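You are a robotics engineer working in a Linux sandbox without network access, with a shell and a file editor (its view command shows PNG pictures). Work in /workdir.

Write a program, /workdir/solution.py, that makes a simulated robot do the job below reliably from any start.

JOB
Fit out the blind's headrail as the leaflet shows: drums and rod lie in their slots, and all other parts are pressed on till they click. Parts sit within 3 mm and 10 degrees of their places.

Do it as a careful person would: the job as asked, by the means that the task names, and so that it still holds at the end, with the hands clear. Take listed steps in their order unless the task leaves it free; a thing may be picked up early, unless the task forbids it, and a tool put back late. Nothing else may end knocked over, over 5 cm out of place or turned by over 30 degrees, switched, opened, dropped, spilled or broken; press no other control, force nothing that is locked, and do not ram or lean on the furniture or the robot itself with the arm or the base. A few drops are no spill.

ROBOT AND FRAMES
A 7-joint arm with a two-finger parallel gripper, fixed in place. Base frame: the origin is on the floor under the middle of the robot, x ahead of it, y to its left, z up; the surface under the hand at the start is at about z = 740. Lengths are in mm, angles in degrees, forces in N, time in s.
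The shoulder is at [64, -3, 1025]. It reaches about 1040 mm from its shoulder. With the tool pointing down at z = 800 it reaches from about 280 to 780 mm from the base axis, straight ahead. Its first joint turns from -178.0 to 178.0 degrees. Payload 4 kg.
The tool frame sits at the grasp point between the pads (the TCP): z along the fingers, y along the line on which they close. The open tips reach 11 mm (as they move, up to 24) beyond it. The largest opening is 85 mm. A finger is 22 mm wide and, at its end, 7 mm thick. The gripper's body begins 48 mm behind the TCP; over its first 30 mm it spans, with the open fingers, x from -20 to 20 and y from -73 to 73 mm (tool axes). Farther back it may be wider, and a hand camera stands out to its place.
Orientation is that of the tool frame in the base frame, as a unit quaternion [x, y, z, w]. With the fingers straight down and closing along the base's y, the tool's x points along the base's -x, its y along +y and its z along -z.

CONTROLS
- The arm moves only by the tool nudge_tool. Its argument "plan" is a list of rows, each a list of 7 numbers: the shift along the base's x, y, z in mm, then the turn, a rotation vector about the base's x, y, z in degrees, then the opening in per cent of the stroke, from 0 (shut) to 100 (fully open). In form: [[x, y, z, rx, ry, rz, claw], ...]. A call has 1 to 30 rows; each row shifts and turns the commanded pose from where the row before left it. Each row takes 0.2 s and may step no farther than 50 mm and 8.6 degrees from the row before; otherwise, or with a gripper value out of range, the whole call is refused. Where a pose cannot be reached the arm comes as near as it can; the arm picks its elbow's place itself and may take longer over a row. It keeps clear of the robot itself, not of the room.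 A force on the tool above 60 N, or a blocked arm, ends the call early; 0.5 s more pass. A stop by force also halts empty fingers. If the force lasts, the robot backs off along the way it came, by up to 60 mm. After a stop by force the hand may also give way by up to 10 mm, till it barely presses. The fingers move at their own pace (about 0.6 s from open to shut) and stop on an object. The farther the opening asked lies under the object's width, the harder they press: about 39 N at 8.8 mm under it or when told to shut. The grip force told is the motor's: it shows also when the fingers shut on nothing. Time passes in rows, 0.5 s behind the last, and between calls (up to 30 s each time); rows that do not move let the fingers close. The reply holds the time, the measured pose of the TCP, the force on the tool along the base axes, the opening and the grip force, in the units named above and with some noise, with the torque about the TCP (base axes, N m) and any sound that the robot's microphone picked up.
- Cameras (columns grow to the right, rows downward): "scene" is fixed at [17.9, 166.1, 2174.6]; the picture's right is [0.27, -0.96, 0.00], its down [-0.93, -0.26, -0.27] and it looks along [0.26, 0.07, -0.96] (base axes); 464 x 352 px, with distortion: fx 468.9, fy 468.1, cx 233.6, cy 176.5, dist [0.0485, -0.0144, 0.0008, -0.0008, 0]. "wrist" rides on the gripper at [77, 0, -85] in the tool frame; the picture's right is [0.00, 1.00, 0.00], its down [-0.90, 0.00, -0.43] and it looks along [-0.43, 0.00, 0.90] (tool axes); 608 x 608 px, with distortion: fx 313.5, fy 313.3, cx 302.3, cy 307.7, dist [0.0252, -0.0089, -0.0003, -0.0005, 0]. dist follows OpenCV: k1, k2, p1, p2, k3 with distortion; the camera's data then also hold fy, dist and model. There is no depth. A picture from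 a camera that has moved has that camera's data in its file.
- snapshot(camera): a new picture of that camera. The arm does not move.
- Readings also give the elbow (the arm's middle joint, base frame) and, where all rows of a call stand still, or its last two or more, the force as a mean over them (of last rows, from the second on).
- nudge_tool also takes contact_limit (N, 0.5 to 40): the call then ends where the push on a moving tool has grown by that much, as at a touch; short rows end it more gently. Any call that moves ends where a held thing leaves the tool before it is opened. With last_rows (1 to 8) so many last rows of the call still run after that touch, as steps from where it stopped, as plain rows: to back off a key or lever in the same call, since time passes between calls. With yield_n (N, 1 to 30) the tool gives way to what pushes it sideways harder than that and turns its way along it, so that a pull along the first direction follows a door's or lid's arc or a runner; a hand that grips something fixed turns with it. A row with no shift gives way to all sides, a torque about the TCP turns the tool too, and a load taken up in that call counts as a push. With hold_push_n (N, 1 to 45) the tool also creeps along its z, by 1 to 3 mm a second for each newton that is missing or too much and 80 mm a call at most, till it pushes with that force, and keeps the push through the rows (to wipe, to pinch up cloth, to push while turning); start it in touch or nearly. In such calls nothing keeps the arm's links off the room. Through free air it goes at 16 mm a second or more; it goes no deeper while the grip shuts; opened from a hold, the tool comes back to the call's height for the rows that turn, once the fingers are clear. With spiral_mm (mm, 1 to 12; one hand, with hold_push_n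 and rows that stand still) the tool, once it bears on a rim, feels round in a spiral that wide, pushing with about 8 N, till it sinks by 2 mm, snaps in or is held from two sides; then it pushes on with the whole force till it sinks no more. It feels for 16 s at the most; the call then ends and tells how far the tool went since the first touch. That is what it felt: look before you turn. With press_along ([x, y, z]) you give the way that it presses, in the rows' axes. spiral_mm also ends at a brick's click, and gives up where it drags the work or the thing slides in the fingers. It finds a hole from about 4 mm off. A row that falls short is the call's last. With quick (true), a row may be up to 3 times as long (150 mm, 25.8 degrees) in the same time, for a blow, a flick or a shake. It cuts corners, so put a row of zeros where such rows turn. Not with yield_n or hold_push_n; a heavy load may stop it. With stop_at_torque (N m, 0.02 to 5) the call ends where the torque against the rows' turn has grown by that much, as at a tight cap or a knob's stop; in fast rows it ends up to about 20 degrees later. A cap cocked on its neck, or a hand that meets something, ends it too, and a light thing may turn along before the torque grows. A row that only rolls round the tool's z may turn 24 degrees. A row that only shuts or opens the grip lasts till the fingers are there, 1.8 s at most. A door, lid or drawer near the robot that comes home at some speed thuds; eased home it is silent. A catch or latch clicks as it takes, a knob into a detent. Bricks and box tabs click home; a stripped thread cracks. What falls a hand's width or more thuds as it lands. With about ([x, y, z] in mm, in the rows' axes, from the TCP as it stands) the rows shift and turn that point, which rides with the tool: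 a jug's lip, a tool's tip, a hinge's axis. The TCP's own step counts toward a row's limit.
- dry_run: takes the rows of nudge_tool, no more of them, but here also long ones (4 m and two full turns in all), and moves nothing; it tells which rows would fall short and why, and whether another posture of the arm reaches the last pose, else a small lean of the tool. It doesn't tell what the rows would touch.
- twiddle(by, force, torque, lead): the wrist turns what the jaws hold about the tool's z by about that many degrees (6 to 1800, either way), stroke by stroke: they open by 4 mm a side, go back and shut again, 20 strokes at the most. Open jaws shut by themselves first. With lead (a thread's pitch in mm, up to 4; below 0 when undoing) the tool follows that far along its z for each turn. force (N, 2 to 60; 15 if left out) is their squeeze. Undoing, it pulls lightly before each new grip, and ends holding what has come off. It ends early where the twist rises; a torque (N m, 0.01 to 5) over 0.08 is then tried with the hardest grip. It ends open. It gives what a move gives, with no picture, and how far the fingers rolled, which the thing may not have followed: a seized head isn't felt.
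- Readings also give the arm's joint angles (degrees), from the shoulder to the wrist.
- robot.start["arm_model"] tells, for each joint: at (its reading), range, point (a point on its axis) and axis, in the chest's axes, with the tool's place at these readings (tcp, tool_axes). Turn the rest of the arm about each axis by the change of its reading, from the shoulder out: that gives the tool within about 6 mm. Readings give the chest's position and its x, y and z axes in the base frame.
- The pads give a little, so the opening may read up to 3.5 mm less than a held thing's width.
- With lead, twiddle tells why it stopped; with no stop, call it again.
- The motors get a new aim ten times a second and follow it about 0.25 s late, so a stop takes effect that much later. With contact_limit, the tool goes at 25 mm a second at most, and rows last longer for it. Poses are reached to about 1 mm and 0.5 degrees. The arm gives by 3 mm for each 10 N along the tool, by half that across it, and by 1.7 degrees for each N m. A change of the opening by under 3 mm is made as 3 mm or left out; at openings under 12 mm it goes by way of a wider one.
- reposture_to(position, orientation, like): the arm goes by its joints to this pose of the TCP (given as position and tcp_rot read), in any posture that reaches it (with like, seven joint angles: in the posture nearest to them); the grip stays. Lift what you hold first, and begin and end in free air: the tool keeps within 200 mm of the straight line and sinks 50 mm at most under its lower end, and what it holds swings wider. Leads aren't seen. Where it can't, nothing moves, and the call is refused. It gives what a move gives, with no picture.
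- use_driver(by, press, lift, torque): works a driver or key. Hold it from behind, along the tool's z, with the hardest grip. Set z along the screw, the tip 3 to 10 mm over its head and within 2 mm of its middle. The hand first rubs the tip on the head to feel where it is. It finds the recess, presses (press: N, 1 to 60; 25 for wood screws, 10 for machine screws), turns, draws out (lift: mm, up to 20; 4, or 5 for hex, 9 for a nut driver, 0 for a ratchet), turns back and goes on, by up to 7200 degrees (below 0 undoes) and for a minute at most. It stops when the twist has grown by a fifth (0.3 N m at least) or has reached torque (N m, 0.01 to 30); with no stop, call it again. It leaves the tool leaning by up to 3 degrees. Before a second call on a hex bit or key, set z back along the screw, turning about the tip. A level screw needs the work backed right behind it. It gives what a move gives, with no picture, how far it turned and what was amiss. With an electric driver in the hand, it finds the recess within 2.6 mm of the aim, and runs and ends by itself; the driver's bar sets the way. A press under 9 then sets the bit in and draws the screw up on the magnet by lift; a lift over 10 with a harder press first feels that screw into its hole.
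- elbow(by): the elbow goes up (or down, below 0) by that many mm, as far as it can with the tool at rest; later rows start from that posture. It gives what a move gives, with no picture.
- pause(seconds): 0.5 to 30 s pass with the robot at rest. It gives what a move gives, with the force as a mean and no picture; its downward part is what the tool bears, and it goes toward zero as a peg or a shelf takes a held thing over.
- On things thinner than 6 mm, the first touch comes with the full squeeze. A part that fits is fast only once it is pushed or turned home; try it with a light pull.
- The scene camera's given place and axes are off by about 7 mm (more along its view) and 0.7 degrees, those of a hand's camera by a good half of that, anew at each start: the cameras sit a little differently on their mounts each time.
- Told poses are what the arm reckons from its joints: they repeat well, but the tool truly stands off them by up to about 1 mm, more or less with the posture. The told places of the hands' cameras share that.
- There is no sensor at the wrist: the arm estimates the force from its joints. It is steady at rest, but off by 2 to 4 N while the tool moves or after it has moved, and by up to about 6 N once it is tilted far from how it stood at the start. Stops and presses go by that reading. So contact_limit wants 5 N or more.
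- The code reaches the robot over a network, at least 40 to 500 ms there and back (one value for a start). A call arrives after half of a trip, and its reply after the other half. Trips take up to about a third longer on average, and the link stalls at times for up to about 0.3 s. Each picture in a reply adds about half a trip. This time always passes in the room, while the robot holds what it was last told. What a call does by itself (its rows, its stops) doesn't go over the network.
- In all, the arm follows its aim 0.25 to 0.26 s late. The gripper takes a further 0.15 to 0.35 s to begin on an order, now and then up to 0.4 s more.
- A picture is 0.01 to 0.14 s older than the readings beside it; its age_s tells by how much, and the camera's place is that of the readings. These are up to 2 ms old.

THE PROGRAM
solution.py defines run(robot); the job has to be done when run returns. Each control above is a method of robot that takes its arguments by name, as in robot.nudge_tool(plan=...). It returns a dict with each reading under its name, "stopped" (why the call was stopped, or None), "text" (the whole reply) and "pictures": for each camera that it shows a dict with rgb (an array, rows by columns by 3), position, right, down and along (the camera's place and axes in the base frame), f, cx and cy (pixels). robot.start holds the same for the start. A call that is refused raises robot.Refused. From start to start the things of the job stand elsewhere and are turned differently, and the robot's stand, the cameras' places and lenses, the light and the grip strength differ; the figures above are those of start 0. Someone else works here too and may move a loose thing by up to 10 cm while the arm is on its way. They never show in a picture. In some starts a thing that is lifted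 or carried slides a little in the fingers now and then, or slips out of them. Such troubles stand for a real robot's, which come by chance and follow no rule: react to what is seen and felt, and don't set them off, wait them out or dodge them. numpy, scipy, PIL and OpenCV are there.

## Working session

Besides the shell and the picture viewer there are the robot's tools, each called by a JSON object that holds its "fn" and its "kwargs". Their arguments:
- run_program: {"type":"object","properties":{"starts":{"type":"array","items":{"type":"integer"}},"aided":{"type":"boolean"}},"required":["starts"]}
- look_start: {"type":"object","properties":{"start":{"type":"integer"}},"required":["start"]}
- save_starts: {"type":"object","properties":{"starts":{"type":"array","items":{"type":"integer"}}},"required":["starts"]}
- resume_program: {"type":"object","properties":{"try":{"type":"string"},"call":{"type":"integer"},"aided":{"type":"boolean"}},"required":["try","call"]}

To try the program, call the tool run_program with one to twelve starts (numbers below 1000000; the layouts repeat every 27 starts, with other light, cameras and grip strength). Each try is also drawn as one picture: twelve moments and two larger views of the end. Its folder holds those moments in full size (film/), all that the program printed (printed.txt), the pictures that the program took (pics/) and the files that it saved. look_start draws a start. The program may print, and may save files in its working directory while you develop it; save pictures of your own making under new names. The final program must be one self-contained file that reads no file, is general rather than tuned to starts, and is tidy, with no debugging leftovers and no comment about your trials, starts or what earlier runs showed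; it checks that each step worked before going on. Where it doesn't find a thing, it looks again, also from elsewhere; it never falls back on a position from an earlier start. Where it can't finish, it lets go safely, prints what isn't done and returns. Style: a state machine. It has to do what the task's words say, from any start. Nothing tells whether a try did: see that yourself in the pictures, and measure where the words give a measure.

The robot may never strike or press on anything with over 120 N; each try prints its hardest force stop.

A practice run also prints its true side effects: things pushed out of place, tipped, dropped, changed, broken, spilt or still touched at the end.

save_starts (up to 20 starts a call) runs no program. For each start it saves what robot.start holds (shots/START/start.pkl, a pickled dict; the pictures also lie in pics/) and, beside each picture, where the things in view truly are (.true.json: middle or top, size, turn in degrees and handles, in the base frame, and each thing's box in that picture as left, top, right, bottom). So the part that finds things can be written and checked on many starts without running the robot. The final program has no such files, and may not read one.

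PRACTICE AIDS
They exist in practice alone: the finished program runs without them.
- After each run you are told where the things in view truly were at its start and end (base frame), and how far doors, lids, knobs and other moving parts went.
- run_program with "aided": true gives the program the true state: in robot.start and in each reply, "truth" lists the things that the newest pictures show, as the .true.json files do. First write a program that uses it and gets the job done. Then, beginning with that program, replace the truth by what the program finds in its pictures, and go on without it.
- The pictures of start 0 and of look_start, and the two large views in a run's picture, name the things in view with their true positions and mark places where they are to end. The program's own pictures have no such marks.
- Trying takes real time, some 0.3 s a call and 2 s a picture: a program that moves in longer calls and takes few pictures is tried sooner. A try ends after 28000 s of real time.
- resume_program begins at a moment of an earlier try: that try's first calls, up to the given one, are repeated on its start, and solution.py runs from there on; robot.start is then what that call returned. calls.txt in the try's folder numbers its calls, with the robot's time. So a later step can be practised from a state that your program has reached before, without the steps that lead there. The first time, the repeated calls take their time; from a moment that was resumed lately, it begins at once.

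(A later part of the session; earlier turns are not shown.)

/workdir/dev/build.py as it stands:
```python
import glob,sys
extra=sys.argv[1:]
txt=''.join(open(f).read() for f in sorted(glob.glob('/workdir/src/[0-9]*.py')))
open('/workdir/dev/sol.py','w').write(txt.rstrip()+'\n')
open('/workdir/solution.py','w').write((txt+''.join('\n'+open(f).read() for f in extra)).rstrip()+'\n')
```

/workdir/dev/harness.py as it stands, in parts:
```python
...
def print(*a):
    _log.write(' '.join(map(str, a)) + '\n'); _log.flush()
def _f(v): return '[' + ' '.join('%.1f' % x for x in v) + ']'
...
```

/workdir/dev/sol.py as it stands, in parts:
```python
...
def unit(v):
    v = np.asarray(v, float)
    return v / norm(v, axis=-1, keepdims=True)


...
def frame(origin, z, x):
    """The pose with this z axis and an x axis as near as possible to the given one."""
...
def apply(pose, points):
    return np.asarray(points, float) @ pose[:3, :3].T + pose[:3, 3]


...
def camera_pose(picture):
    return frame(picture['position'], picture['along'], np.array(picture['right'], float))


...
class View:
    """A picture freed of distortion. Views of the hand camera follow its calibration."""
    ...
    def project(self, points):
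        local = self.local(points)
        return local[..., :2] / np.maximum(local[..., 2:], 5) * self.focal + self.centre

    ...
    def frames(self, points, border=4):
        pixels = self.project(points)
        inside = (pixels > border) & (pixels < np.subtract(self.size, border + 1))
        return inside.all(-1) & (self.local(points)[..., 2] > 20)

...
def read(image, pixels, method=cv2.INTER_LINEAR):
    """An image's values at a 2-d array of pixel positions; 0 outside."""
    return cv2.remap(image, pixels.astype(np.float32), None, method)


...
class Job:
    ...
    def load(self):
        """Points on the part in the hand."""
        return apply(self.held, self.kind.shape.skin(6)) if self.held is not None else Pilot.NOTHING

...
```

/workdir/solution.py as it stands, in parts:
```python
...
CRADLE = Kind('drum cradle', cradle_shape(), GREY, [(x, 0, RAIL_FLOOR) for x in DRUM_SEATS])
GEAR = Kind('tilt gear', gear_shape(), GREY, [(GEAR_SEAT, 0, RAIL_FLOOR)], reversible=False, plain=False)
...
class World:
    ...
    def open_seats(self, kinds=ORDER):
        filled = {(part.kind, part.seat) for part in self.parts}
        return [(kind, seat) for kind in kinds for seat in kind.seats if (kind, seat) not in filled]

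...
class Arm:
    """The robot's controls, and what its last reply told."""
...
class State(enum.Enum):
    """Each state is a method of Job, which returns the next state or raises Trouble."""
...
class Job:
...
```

View /workdir/tmp/a.png

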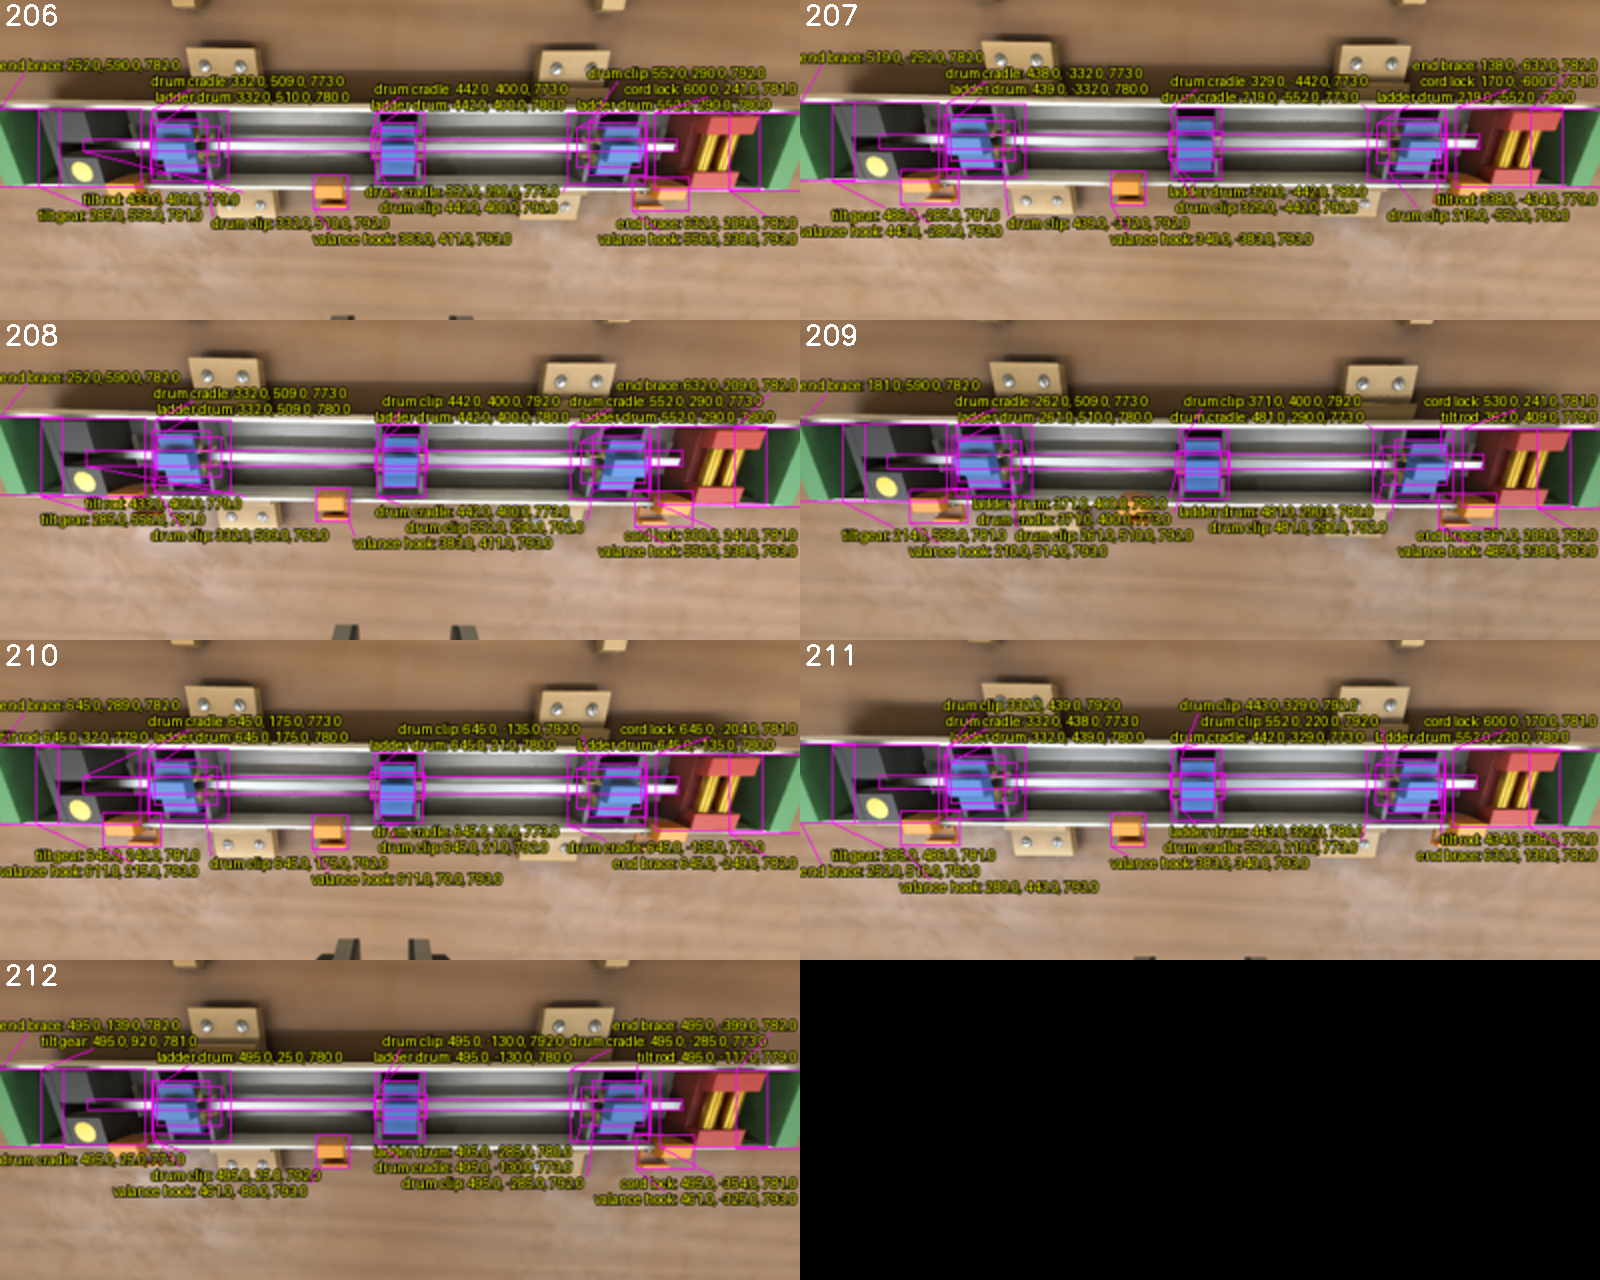

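```bash
cd /workdir/dev; cat > braces.py <<'E'
import sys,glob,json,cv2,numpy as np,os
from sol import *
def show(runs):
    rows=[]
    for d,ends in runs.items():
        d=glob.glob(f'/workdir/runs/*_start{d}')[-1];ends=np.array(ends,float)
        fs=sorted(glob.glob(d+'/pics/*_wrist.json'),key=lambda f:int(os.path.basename(f).split('_')[0]))[-34:]
        views=[View(dict(json.load(open(f)),rgb=cv2.imread(f[:-4]+'png'))) for f in fs];row=[]
        for k in (0,1):
            pose=frame(np.r_[ends[k],758],Z,np.r_[ends[1-k]-ends[k],0]);c=apply(pose,[[7,-25,47],[7,25,47]])
            def merit(v):
                w=unit(v.eye-c.mean(0));loc=v.project(c)
                return v.frames(c,25).all()*(loc[:,1].max()<360)*abs(w@pose[:3,0])/norm(v.eye-c.mean(0))
            v=max(views,key=merit);s=np.sign((v.eye-c[0])@pose[:3,0])
            a,b=np.meshgrid(np.arange(-32,32,.16),np.arange(56,34,-.16))
            px=v.project(apply(pose,np.dstack([a*0+7*s,a,b])));im=read(v.rgb,px,cv2.INTER_CUBIC)
            cv2.putText(im,d[-3:],(170,130),0,0.6,(255,255,255),1);row.append(im)
        rows.append(np.hstack(row))
    if len(rows)%2: rows.append(rows[0]*0)
    cv2.imwrite('/workdir/tmp/a.png',np.vstack([np.hstack(rows[k:k+2]) for k in range(0,len(rows),2)]))
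E
export OMP_NUM_THREADS=1; python3 -c "
from braces import *
show({206:[(252,590),(632,209)],207:[(519,-252),(138,-632)],208:[(252,590),(632,209)],209:[(181,590),(561,209)],210:[(645,289),(645,-249)],211:[(252,519),(632,139)],212:[(495,139),(495,-399)]})"
```

```text
(no output)
```

View /workdir/tmp/a.png

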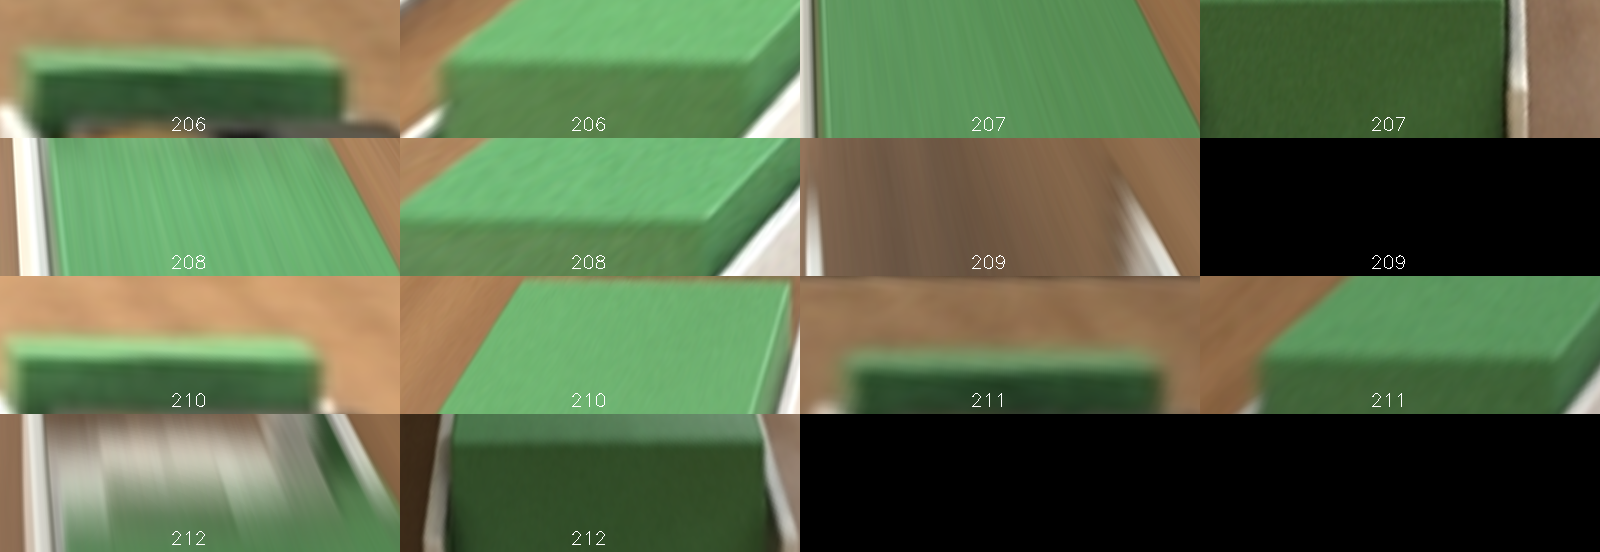

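```bash
cd /workdir/dev; cat > braces.py <<'E'
import sys,glob,json,cv2,numpy as np,os
from sol import *
def show(runs):
    ims=[]
    for d,ends in runs.items():
        d=glob.glob(f'/workdir/runs/*_start{d}')[-1];ends=np.array(ends,float)
        fs=sorted(glob.glob(d+'/pics/*_wrist.json'),key=lambda f:int(os.path.basename(f).split('_')[0]))[-110:]
        js=[json.load(open(f)) for f in fs]
        for e in ends:
            top=np.r_[e,805.5];ok=[]
            for f,j in zip(fs,js):
                T=camera_pose(j)@inv(frame(np.array([77,0,-85.]),np.array([-.43,0,.9]),Y));l=apply(inv(T),top)
                if norm((T[:3,3]-top)[:2])<32 and 5<T[2,3]-top[2]<90: ok.append((f,j))
            if not ok: ims.append(np.zeros((200,260,3),np.uint8));continue
            f,j=ok[-1];v=View(dict(j,rgb=cv2.imread(f[:-4]+'png')))
            im=cv2.getRectSubPix(v.rgb,(200,154),tuple(map(float,v.project(top-[0,0,6]))));im=cv2.resize(im,(260,200),interpolation=cv2.INTER_CUBIC)
            cv2.putText(im,d[-3:],(4,18),0,0.6,(255,255,255),1);ims.append(im)
    while len(ims)%6: ims.append(ims[0]*0)
    cv2.imwrite('/workdir/tmp/a.png',np.vstack([np.hstack(ims[k:k+6]) for k in range(0,len(ims),6)]))
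E
export OMP_NUM_THREADS=1; python3 -c "
from braces import *
show({206:[(252,590),(632,209)],207:[(519,-252),(138,-632)],208:[(252,590),(632,209)],209:[(181,590),(561,209)],210:[(645,289),(645,-249)],211:[(252,519),(632,139)],212:[(495,139),(495,-399)]})"
```

```text
(no output)
```

View /workdir/tmp/a.png

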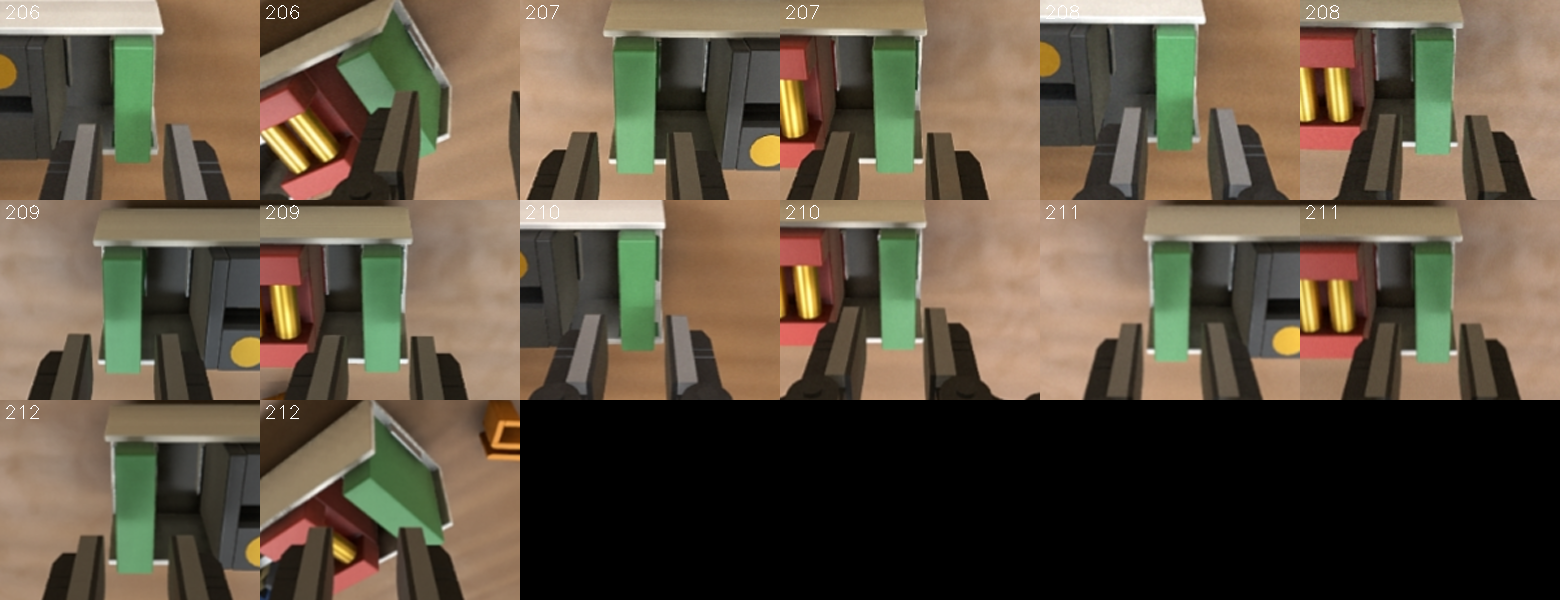

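{"fn": "run_program", "kwargs": {"starts": [213,214,215,216,217,218,219]}}

```text
start 213: the program ran to its end; ended at 1918 s after 928 calls; force stops 0; side effects: none; picture: runs/031_start213/film.png
truly, at the start (base frame, mm): ladder drum middle [545.0, 144.0, 753.0], turned 176.0 degrees; ladder drum middle [276.0, 212.0, 753.0], turned 32.0 degrees; ladder drum middle [683.0, 104.0, 753.0], turned 140.0 degrees; tilt rod middle [482.0, 440.0, 759.0], turned -45.0 degrees; drum cradle middle [250.0, 285.0, 755.0], turned 164.0 degrees; drum cradle middle [219.0, 449.0, 755.0], turned -3.0 degrees; drum cradle middle [268.0, 632.0, 755.0], turned 131.0 degrees; tilt gear middle [73.0, 576.0, 755.0], turned 74.0 degrees; cord lock middle [716.0, 245.0, 756.0], turned 146.0 degrees; drum clip middle [263.0, 825.0, 752.0], turned -39.0 degrees; drum clip middle [127.0, 475.0, 752.0], turned 150.0 degrees; drum clip middle [297.0, 710.0, 752.0], turned -137.0 degrees; end brace middle [364.0, 261.0, 747.0], turned -71.0 degrees; end brace middle [281.0, 367.0, 747.0], turned -15.0 degrees; valance hook middle [431.0, 79.0, 750.0], turned 1.0 degrees; valance hook middle [651.0, 166.0, 750.0], turned 24.0 degrees
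truly, at the end (base frame, mm): ladder drum middle [407.0, 364.0, 780.0], turned -45.0 degrees; ladder drum middle [297.0, 475.0, 780.0], turned -45.0 degrees; ladder drum middle [517.0, 254.0, 780.0], turned -45.0 degrees; tilt rod middle [399.0, 372.0, 779.0], turned 135.0 degrees; drum cradle middle [407.0, 364.0, 773.0], turned 135.0 degrees; drum cradle middle [297.0, 474.0, 773.0], turned -45.0 degrees; drum cradle middle [516.0, 255.0, 773.0], turned -45.0 degrees; tilt gear middle [250.0, 521.0, 781.0], turned -44.0 degrees; cord lock middle [565.0, 206.0, 781.0], turned -45.0 degrees; drum clip middle [517.0, 254.0, 792.0], turned -45.0 degrees; drum clip middle [297.0, 475.0, 792.0], turned -45.0 degrees; drum clip middle [407.0, 364.0, 792.0], turned -45.0 degrees; end brace middle [216.0, 554.0, 782.0], turned -45.0 degrees; end brace middle [597.0, 174.0, 782.0], turned -45.0 degrees; valance hook middle [245.0, 478.0, 793.0], turned -45.0 degrees; valance hook middle [348.0, 376.0, 793.0], turned -45.0 degrees

start 214: the program ran to its end; ended at 1620 s after 877 calls; force stops 0; side effects: blind tilter on the floor; picture: runs/031_start214/film.png
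truly, at the start (base frame, mm): ladder drum middle [365.0, -432.0, 753.0], turned 70.0 degrees; ladder drum middle [562.0, -468.0, 753.0], turned -33.0 degrees; ladder drum middle [545.0, -341.0, 753.0], turned 26.0 degrees; tilt rod middle [602.0, -80.0, 759.0], turned -90.0 degrees; drum cradle middle [655.0, 249.0, 755.0], turned 141.0 degrees; drum cradle middle [600.0, 367.0, 755.0], turned 114.0 degrees; drum cradle middle [299.0, 13.0, 755.0], turned 20.0 degrees; tilt gear middle [543.0, 242.0, 755.0], turned -126.0 degrees; cord lock middle [643.0, -563.0, 756.0], turned 72.0 degrees; drum clip middle [316.0, 188.0, 752.0], turned 173.0 degrees; drum clip middle [430.0, 232.0, 752.0], turned 96.0 degrees; drum clip middle [434.0, 145.0, 752.0], turned -33.0 degrees; end brace middle [412.0, -46.0, 747.0], turned 26.0 degrees; end brace middle [372.0, -217.0, 747.0], turned -19.0 degrees; valance hook middle [496.0, -513.0, 750.0], turned -147.0 degrees; valance hook middle [567.0, -400.0, 750.0], turned -5.0 degrees
truly, at the end (base frame, mm): ladder drum middle [365.0, -432.0, 753.0], turned 70.0 degrees; ladder drum middle [562.0, -468.0, 753.0], turned -33.0 degrees; ladder drum middle [545.0, -341.0, 753.0], turned 26.0 degrees; tilt rod middle [602.0, -80.0, 759.0], turned -90.0 degrees; drum cradle middle [495.0, -80.0, 773.0], turned -90.0 degrees; drum cradle middle [495.0, -235.0, 773.0], turned -90.0 degrees; drum cradle middle [495.0, 75.0, 773.0], turned -90.0 degrees; cord lock middle [643.0, -563.0, 756.0], turned 72.0 degrees; drum clip middle [316.0, 188.0, 752.0], turned 173.0 degrees; drum clip middle [430.0, 232.0, 752.0], turned 96.0 degrees; drum clip middle [434.0, 145.0, 752.0], turned -33.0 degrees; end brace middle [412.0,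 -46.0, 747.0], turned 26.0 degrees; end brace middle [372.0, -217.0, 747.0], turned -19.0 degrees; valance hook middle [496.0, -513.0, 750.0], turned -147.0 degrees; valance hook middle [567.0, -400.0, 750.0], turned -5.0 degrees; valance hook middle [490.0, -420.0, 750.0], turned -167.0 degrees
tilt gear: it slipped out of the fingers
tilt gear: one is not to be seen
tilt gear: one is not to be seen
tilt gear: one is not to be seen
tilt gear: one is not to be seen
tilt gear: one is not to be seen
tilt gear: one is not to be seen
tilt gear: one is not to be seen
tilt gear: one is not to be seen
tilt gear: one is not to be seen
tilt gear: one is not to be seen
tilt gear: one is not to be seen
tilt gear: one is not to be seen
tilt gear: one is not to be seen
Not done: tilt gear, cord lock, ladder drum, ladder drum, ladder drum, tilt rod, drum clip, drum clip, drum clip, end brace, end brace, valance hook, valance hook, valance hook

start 215: the program ran to its end; ended at 2131 s after 956 calls; force stops 0; side effects: none; picture: runs/031_start215/film.png
truly, at the start (base frame, mm): ladder drum middle [267.0, -211.0, 753.0], turned 52.0 degrees; ladder drum middle [442.0, -147.0, 753.0], turned 149.0 degrees; ladder drum middle [400.0, -291.0, 753.0], turned 1.0 degrees; tilt rod middle [602.0, -80.0, 759.0], turned -90.0 degrees; drum cradle middle [439.0, 203.0, 755.0], turned -52.0 degrees; drum cradle middle [490.0, 289.0, 755.0], turned 25.0 degrees; drum cradle middle [316.0, -85.0, 755.0], turned 67.0 degrees; tilt gear middle [360.0, 232.0, 755.0], turned -76.0 degrees; cord lock middle [526.0, -481.0, 756.0], turned -63.0 degrees; drum clip middle [663.0, 27.0, 752.0], turned -16.0 degrees; drum clip middle [312.0, 114.0, 752.0], turned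 -156.0 degrees; drum clip middle [748.0, 217.0, 752.0], turned 66.0 degrees; end brace middle [629.0, 216.0, 747.0], turned -127.0 degrees; end brace middle [338.0, -218.0, 747.0], turned -2.0 degrees; valance hook middle [419.0, -76.0, 750.0], turned 135.0 degrees; valance hook middle [652.0, -353.0, 750.0], turned 85.0 degrees
truly, at the end (base frame, mm): ladder drum middle [496.0, -234.0, 780.0], turned -90.0 degrees; ladder drum middle [495.0, 76.0, 780.0], turned 90.0 degrees; ladder drum middle [495.0, -79.0, 780.0], turned 90.0 degrees; tilt rod middle [496.0, -66.0, 779.0], turned -90.0 degrees; drum cradle middle [495.0, 75.0, 773.0], turned -90.0 degrees; drum cradle middle [495.0, -235.0, 773.0], turned -90.0 degrees; drum cradle middle [495.0, -80.0, 773.0], turned 90.0 degrees; tilt gear middle [495.0, 142.0, 781.0], turned -90.0 degrees; cord lock middle [495.0, -304.0, 781.0], turned -90.0 degrees; drum clip middle [495.0, 76.0, 792.0], turned -90.0 degrees; drum clip middle [495.0, -79.0, 792.0], turned -90.0 degrees; drum clip middle [496.0, -234.0, 792.0], turned -90.0 degrees; end brace middle [495.0, 189.0, 782.0], turned 90.0 degrees; end brace middle [495.0, -349.0, 782.0], turned -90.0 degrees; valance hook middle [461.0, 115.0, 793.0], turned -90.0 degrees; valance hook middle [462.0, -30.0, 793.0], turned -90.0 degrees

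start 216: the program ran to its end; ended at 2020 s after 935 calls; force stops 0; side effects: none; picture: runs/031_start216/film.png
truly, at the start (base frame, mm): ladder drum middle [387.0, 103.0, 753.0], turned -54.0 degrees; ladder drum middle [517.0, 130.0, 753.0], turned -147.0 degrees; ladder drum middle [738.0, 304.0, 753.0], turned 81.0 degrees; tilt rod middle [553.0, 369.0, 759.0], turned -45.0 degrees; drum cradle middle [280.0, 409.0, 755.0], turned -34.0 degrees; drum cradle middle [147.0, 392.0, 755.0], turned -155.0 degrees; drum cradle middle [444.0, 547.0, 755.0], turned -136.0 degrees; tilt gear middle [159.0, 664.0, 755.0], turned 150.0 degrees; cord lock middle [777.0, 169.0, 756.0], turned 140.0 degrees; drum clip middle [200.0, 563.0, 752.0], turned -122.0 degrees; drum clip middle [213.0, 468.0, 752.0], turned 74.0 degrees; drum clip middle [340.0, 616.0, 752.0], turned -71.0 degrees; end brace middle [501.0, 9.0, 747.0], turned -5.0 degrees; end brace middle [362.0, 287.0, 747.0], turned 64.0 degrees; valance hook middle [579.0, 80.0, 750.0], turned 173.0 degrees; valance hook middle [701.0, 15.0, 750.0], turned 161.0 degrees
truly, at the end (base frame, mm): ladder drum middle [367.0, 404.0, 780.0], turned -45.0 degrees; ladder drum middle [477.0, 294.0, 780.0], turned 135.0 degrees; ladder drum middle [587.0, 184.0, 780.0], turned -45.0 degrees; tilt rod middle [468.0, 304.0, 779.0], turned 135.0 degrees; drum cradle middle [368.0, 403.0, 773.0], turned -45.0 degrees; drum cradle middle [587.0, 184.0, 773.0], turned 135.0 degrees; drum cradle middle [477.0, 293.0, 773.0], turned 135.0 degrees; tilt gear middle [320.0, 450.0, 781.0], turned -45.0 degrees; cord lock middle [636.0, 135.0, 781.0], turned -45.0 degrees; drum clip middle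 [587.0, 184.0, 792.0], turned -45.0 degrees; drum clip middle [367.0, 404.0, 792.0], turned -45.0 degrees; drum clip middle [477.0, 294.0, 792.0], turned -45.0 degrees; end brace middle [668.0, 103.0, 782.0], turned -45.0 degrees; end brace middle [287.0, 484.0, 782.0], turned -45.0 degrees; valance hook middle [316.0, 408.0, 793.0], turned -45.0 degrees; valance hook middle [591.0, 132.0, 793.0], turned -45.0 degrees

start 217: the program ran to its end; ended at 2059 s after 906 calls; force stops 0; side effects: none; picture: runs/031_start217/film.png
truly, at the start (base frame, mm): ladder drum middle [564.0, 7.0, 753.0], turned 33.0 degrees; ladder drum middle [504.0, 156.0, 753.0], turned 97.0 degrees; ladder drum middle [718.0, 119.0, 753.0], turned -79.0 degrees; tilt rod middle [588.0, 334.0, 759.0], turned -45.0 degrees; drum cradle middle [357.0, 587.0, 755.0], turned 24.0 degrees; drum cradle middle [234.0, 577.0, 755.0], turned 173.0 degrees; drum cradle middle [144.0, 328.0, 755.0], turned 65.0 degrees; tilt gear middle [410.0, 222.0, 755.0], turned 31.0 degrees; cord lock middle [925.0, 117.0, 756.0], turned -70.0 degrees; drum clip middle [328.0, 333.0, 752.0], turned 28.0 degrees; drum clip middle [259.0, 356.0, 752.0], turned 89.0 degrees; drum clip middle [377.0, 470.0, 752.0], turned 26.0 degrees; end brace middle [564.0, 296.0, 747.0], turned 32.0 degrees; end brace middle [191.0, 409.0, 747.0], turned -171.0 degrees; valance hook middle [675.0, 183.0, 750.0], turned 58.0 degrees; valance hook middle [775.0, -25.0, 750.0], turned 84.0 degrees
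truly, at the end (base frame, mm): ladder drum middle [623.0, 149.0, 780.0], turned -45.0 degrees; ladder drum middle [403.0, 368.0, 780.0], turned 135.0 degrees; ladder drum middle [513.0, 259.0, 780.0], turned -45.0 degrees; tilt rod middle [504.0, 267.0, 779.0], turned -45.0 degrees; drum cradle middle [403.0, 368.0, 773.0], turned -45.0 degrees; drum cradle middle [622.0, 148.0, 773.0], turned 135.0 degrees; drum cradle middle [513.0, 258.0, 773.0], turned 135.0 degrees; tilt gear middle [356.0, 415.0, 781.0], turned -45.0 degrees; cord lock middle [671.0, 100.0, 781.0], turned -45.0 degrees; drum clip middle [403.0, 368.0, 792.0], turned -45.0 degrees; drum clip middle [623.0, 149.0, 792.0], turned -45.0 degrees; drum clip middle [513.0, 259.0, 792.0], turned -45.0 degrees; end brace middle [703.0, 68.0, 782.0], turned -45.0 degrees; end brace middle [322.0, 448.0, 782.0], turned -45.0 degrees; valance hook middle [351.0, 372.0, 793.0], turned -45.0 degrees; valance hook middle [627.0, 97.0, 793.0], turned -45.0 degrees

start 218: the program ran to its end; ended at 2125 s after 931 calls; force stops 0; side effects: none; picture: runs/031_start218/film.png
truly, at the start (base frame, mm): ladder drum middle [313.0, -169.0, 753.0], turned 109.0 degrees; ladder drum middle [430.0, -6.0, 753.0], turned -134.0 degrees; ladder drum middle [372.0, -287.0, 753.0], turned 124.0 degrees; tilt rod middle [602.0, -80.0, 759.0], turned -90.0 degrees; drum cradle middle [384.0, 225.0, 755.0], turned -46.0 degrees; drum cradle middle [347.0, 67.0, 755.0], turned -77.0 degrees; drum cradle middle [282.0, -73.0, 755.0], turned 132.0 degrees; tilt gear middle [625.0, 320.0, 755.0], turned -23.0 degrees; cord lock middle [658.0, -359.0, 756.0], turned -37.0 degrees; drum clip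 middle [294.0, 212.0, 752.0], turned 83.0 degrees; drum clip middle [589.0, 405.0, 752.0], turned 158.0 degrees; drum clip middle [537.0, 247.0, 752.0], turned 14.0 degrees; end brace middle [428.0, -360.0, 747.0], turned 50.0 degrees; end brace middle [364.0, -451.0, 747.0], turned -17.0 degrees; valance hook middle [381.0, -196.0, 750.0], turned 163.0 degrees; valance hook middle [283.0, -300.0, 750.0], turned -89.0 degrees
truly, at the end (base frame, mm): ladder drum middle [495.0, -81.0, 780.0], turned -90.0 degrees; ladder drum middle [495.0, 74.0, 780.0], turned -90.0 degrees; ladder drum middle [495.0, -235.0, 780.0], turned -90.0 degrees; tilt rod middle [495.0, -67.0, 779.0], turned -90.0 degrees; drum cradle middle [495.0, -235.0, 773.0], turned 90.0 degrees; drum cradle middle [495.0, 75.0, 773.0], turned -90.0 degrees; drum cradle middle [495.0, -80.0, 773.0], turned -90.0 degrees; tilt gear middle [495.0, 142.0, 781.0], turned -90.0 degrees; cord lock middle [495.0, -304.0, 781.0], turned -90.0 degrees; drum clip middle [495.0, -81.0, 792.0], turned -90.0 degrees; drum clip middle [495.0, -235.0, 792.0], turned -90.0 degrees; drum clip middle [495.0, 74.0, 792.0], turned -90.0 degrees; end brace middle [495.0, 189.0, 782.0], turned -90.0 degrees; end brace middle [495.0, -349.0, 782.0], turned -90.0 degrees; valance hook middle [461.0, 115.0, 793.0], turned -90.0 degrees; valance hook middle [461.0, -275.0, 793.0], turned -90.0 degrees
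ladder drum: the fingers did not shut on it as planned

start 219: the program ran to its end; ended at 2294 s after 1099 calls; force stops 0; side effects: none; picture: runs/031_start219/film.png
truly, at the start (base frame, mm): ladder drum middle [350.0, -396.0, 753.0], turned -117.0 degrees; ladder drum middle [-94.0, -349.0, 753.0], turned 100.0 degrees; ladder drum middle [92.0, -383.0, 753.0], turned -111.0 degrees; tilt rod middle [270.0, -552.0, 759.0], turned -180.0 degrees; drum cradle middle [361.0, -297.0, 755.0], turned 168.0 degrees; drum cradle middle [297.0, -279.0, 755.0], turned 7.0 degrees; drum cradle middle [307.0, -496.0, 755.0], turned 91.0 degrees; tilt gear middle [742.0, -441.0, 755.0], turned 113.0 degrees; cord lock middle [-115.0, -433.0, 756.0], turned 39.0 degrees; drum clip middle [531.0, -586.0, 752.0], turned 52.0 degrees; drum clip middle [563.0, -395.0, 752.0], turned 83.0 degrees; drum clip middle [610.0, -483.0, 752.0], turned -45.0 degrees; end brace middle [428.0, -282.0, 747.0], turned -104.0 degrees; end brace middle [126.0, -287.0, 747.0], turned -56.0 degrees; valance hook middle [205.0, -383.0, 750.0], turned 122.0 degrees; valance hook middle [-15.0, -410.0, 750.0], turned -153.0 degrees
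truly, at the end (base frame, mm): ladder drum middle [115.0, -445.0, 780.0], turned -180.0 degrees; ladder drum middle [271.0, -445.0, 780.0], turned -180.0 degrees; ladder drum middle [426.0, -446.0, 780.0], turned 0.0 degrees; tilt rod middle [283.0, -446.0, 779.0], turned 0.0 degrees; drum cradle middle [115.0, -445.0, 773.0], turned 180.0 degrees; drum cradle middle [270.0, -445.0, 773.0], turned 180.0 degrees; drum cradle middle [425.0, -445.0, 773.0], turned 180.0 degrees; tilt gear middle [492.0, -445.0, 781.0], turned 180.0 degrees; cord lock middle [46.0, -445.0, 781.0], turned 0.0 degrees; drum clip middle [271.0, -445.0, 792.0], turned 0.0 degrees; drum clip middle [426.0, -446.0, 792.0], turned 0.0 degrees; drum clip middle [115.0, -445.0, 792.0], turned 0.0 degrees; end brace middle [539.0, -445.0, 782.0], turned -180.0 degrees; end brace middle [1.0, -445.0, 782.0], turned 0.0 degrees; valance hook middle [465.0, -411.0, 793.0], turned 180.0 degrees; valance hook middle [320.0, -411.0, 793.0], turned 180.0 degrees
tilt gear: it has moved
ladder drum: the fingers met something on their way down
ladder drum: the fingers met something on their way down
ladder drum: the fingers met something on their way down
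end brace: it slipped out of the fingers
```

View /workdir/runs/031_start214/film.png

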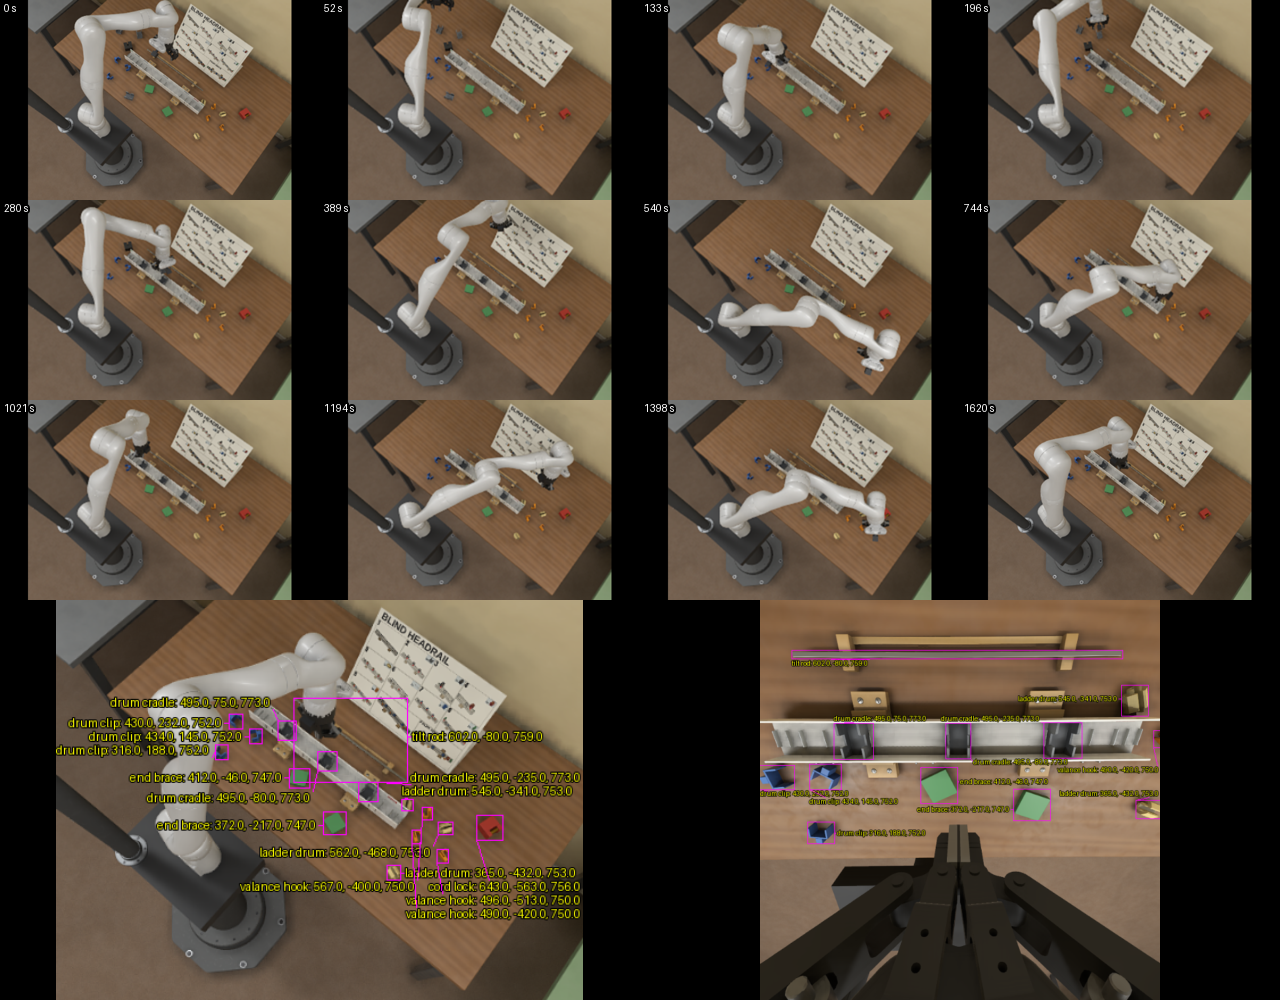

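```bash
cd /workdir/runs/031_start214; python3 - <<'E'
import glob,json,os,numpy as np
fs=sorted(glob.glob('pics/*_wrist.json'),key=lambda f:int(os.path.basename(f).split('_')[0]))
calls=[l.split() for l in open('calls.txt')]
print(calls[:3])
snaps=[c for c in calls if c[-1]=='snapshot']
print(len(fs),len(snaps))
for f,c in list(zip(fs[1:],snaps))[32:56]:
    j=json.load(open(f));print(os.path.basename(f),c[:2],np.round(j['position']),np.round(j['along'],2))
print([' '.join(c) for c in calls if c[-1]=='reposture_to'][:30])
E
```

```text
[['1', '8.5', 's', 'nudge_tool'], ['2', '11.3', 's', 'nudge_tool'], ['3', '11.5', 's', 'snapshot']]
384 383
181_wrist.json ['151', '378.7'] [ 453.  278. 1030.] [ 0.22 -0.37 -0.9 ]
183_wrist.json ['153', '381.4'] [ 640.  282. 1031.] [ 0.16 -0.4  -0.9 ]
185_wrist.json ['155', '385.3'] [ 750.  259. 1022.] [ 0.36 -0.33 -0.87]
187_wrist.json ['157', '389.4'] [ 788.   53. 1030.] [-0.07 -0.28 -0.96]
190_wrist.json ['159', '392.6'] [ 653.   70. 1032.] [ 0.02 -0.43 -0.9 ]
192_wrist.json ['161', '397.2'] [ 667. -149. 1030.] [-0.13 -0.41 -0.9 ]
194_wrist.json ['163', '401.6'] [ 491. -150. 1031.] [-0.17 -0.4  -0.9 ]
196_wrist.json ['165', '404.6'] [ 320. -157. 1030.] [-0.27 -0.34 -0.9 ]
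198_wrist.json ['167', '407.5'] [ 330. -384. 1030.] [-0.37 -0.22 -0.9 ]
201_wrist.json ['169', '410.5'] [ 333. -605. 1031.] [-0.41 -0.16 -0.9 ]
203_wrist.json ['171', '413.1'] [ 469. -535. 1021.] [-0.23 -0.43 -0.87]
205_wrist.json ['173', '415.6'] [ 501. -375. 1031.] [-0.29 -0.31 -0.91]
207_wrist.json ['175', '418.9'] [ 696. -400. 1030.] [-0.43 -0.04 -0.9 ]
209_wrist.json ['177', '420.9'] [ 642. -569. 1030.] [-0.26 -0.13 -0.96]
211_wrist.json ['179', '423.5'] [ 758. -524. 1007.] [-0.04 -0.32 -0.95]
213_wrist.json ['181', '427.6'] [ 724. -300.  991.] [ 0.21 -0.59 -0.78]
215_wrist.json ['183', '431.2'] [ 797. -152. 1029.] [-0.14 -0.25 -0.96]
218_wrist.json ['185', '434.9'] [ 472.   68. 1031.] [ 0.03 -0.43 -0.9 ]
220_wrist.json ['187', '437.4'] [ 289.   68. 1030.] [ 0.06 -0.42 -0.9 ]
222_wrist.json ['189', '441.9'] [ 266.  274. 1030.] [ 0.31 -0.3  -0.9 ]
224_wrist.json ['191', '444.9'] [ 258.  478. 1031.] [ 0.39 -0.19 -0.9 ]
226_wrist.json ['193', '447.4'] [ 446.  487. 1032.] [ 0.32 -0.28 -0.91]
228_wrist.json ['195', '449.9'] [ 571.  446. 1022.] [ 0.45 -0.19 -0.87]
230_wrist.json ['197', '453.3'] [688. 420. 992.] [ 0.61 -0.14 -0.78]
['36 133.2 s reposture_to', '139 350.8 s reposture_to', '140 354.3 s reposture_to', '141 357.1 s reposture_to', '142 360.2 s reposture_to', '143 361.9 s reposture_to', '144 363.1 s reposture_to', '146 365.2 s reposture_to', '147 369.8 s reposture_to', '148 373.1 s reposture_to', '176 420.8 s reposture_to', '208 478.2 s reposture_to', '375 759.1 s reposture_to', '499 965.7 s reposture_to', '543 1042.4 s reposture_to', '667 1255.4 s reposture_to', '711 1333.6 s reposture_to', '713 1337.4 s reposture_to']
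```

```bash
cd /workdir; cp solution.py tmp/final_v23.py; sed -n 120,152p runs/031_start214/calls.txt | tr '\n' ';'; cat > dev/stop.py <<'E'
_ch0 = Job.choose
def _c(self):
    return State.PARK if not self.world.open_seats([CRADLE, GEAR]) or self.tries > 1 else _ch0(self)
Job.choose = _c
_sw = Arm.swing
def _s(self, joints, *a):
    r = _sw(self, joints, *a); print('      joints', _f(self.joints), 'z', _f(self.pose[:3, 2])); return r
Arm.swing = _s
E
python3 dev/build.py dev/harness.py dev/stop.py
```

```text
120 305.3 s nudge_tool;121 306.6 s nudge_tool;122 308.0 s nudge_tool;123 308.1 s snapshot;124 314.9 s nudge_tool;125 318.9 s nudge_tool;126 319.0 s snapshot;127 324.1 s nudge_tool;128 324.2 s snapshot;129 332.6 s nudge_tool;130 338.4 s nudge_tool;131 338.5 s snapshot;132 339.7 s nudge_tool;133 341.2 s nudge_tool;134 343.4 s nudge_tool;135 345.3 s nudge_tool;136 346.6 s nudge_tool;137 347.6 s nudge_tool;138 349.4 s nudge_tool;139 350.8 s reposture_to;140 354.3 s reposture_to;141 357.1 s reposture_to;142 360.2 s reposture_to;143 361.9 s reposture_to;144 363.1 s reposture_to;145 363.9 s nudge_tool;146 365.2 s reposture_to;147 369.8 s reposture_to;148 373.1 s reposture_to;149 373.2 s snapshot;150 378.6 s nudge_tool;151 378.7 s snapshot;152 381.3 s nudge_tool;
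```

{"fn": "run_program", "kwargs": {"starts": [214], "aided": true}}

```text
start 214: the program ran to its end; ended at 455 s after 197 calls; force stops 0; side effects: none; picture: runs/032_start214/film.png
truly, at the start (base frame, mm): ladder drum middle [365.0, -432.0, 753.0], turned 70.0 degrees; ladder drum middle [562.0, -468.0, 753.0], turned -33.0 degrees; ladder drum middle [545.0, -341.0, 753.0], turned 26.0 degrees; tilt rod middle [602.0, -80.0, 759.0], turned -90.0 degrees; drum cradle middle [655.0, 249.0, 755.0], turned 141.0 degrees; drum cradle middle [600.0, 367.0, 755.0], turned 114.0 degrees; drum cradle middle [299.0, 13.0, 755.0], turned 20.0 degrees; tilt gear middle [543.0, 242.0, 755.0], turned -126.0 degrees; cord lock middle [643.0, -563.0, 756.0], turned 72.0 degrees; drum clip middle [316.0, 188.0, 752.0], turned 173.0 degrees; drum clip middle [430.0, 232.0, 752.0], turned 96.0 degrees; drum clip middle [434.0, 145.0, 752.0], turned -33.0 degrees; end brace middle [412.0, -46.0, 747.0], turned 26.0 degrees; end brace middle [372.0, -217.0, 747.0], turned -19.0 degrees; valance hook middle [496.0, -513.0, 750.0], turned -147.0 degrees; valance hook middle [567.0, -400.0, 750.0], turned -5.0 degrees
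truly, at the end (base frame, mm): ladder drum middle [365.0, -432.0, 753.0], turned 70.0 degrees; ladder drum middle [562.0, -468.0, 753.0], turned -33.0 degrees; ladder drum middle [545.0, -341.0, 753.0], turned 26.0 degrees; tilt rod middle [602.0, -80.0, 759.0], turned -90.0 degrees; drum cradle middle [495.0, -80.0, 773.0], turned -90.0 degrees; drum cradle middle [495.0, -235.0, 773.0], turned -90.0 degrees; drum cradle middle [495.0, 75.0, 773.0], turned -90.0 degrees; tilt gear middle [495.0, 142.0, 781.0], turned -90.0 degrees; cord lock middle [643.0, -563.0, 756.0], turned 72.0 degrees; drum clip middle [316.0, 188.0, 752.0], turned 173.0 degrees; drum clip middle [430.0, 232.0, 752.0], turned 96.0 degrees; drum clip middle [434.0, 145.0, 752.0], turned -33.0 degrees; end brace middle [412.0, -46.0, 747.0], turned 26.0 degrees; end brace middle [372.0, -217.0, 747.0], turned -19.0 degrees; valance hook middle [496.0, -513.0, 750.0], turned -147.0 degrees; valance hook middle [567.0, -400.0, 750.0], turned -5.0 degrees
left 13 troubles 0 cpu 91 MB 458
```

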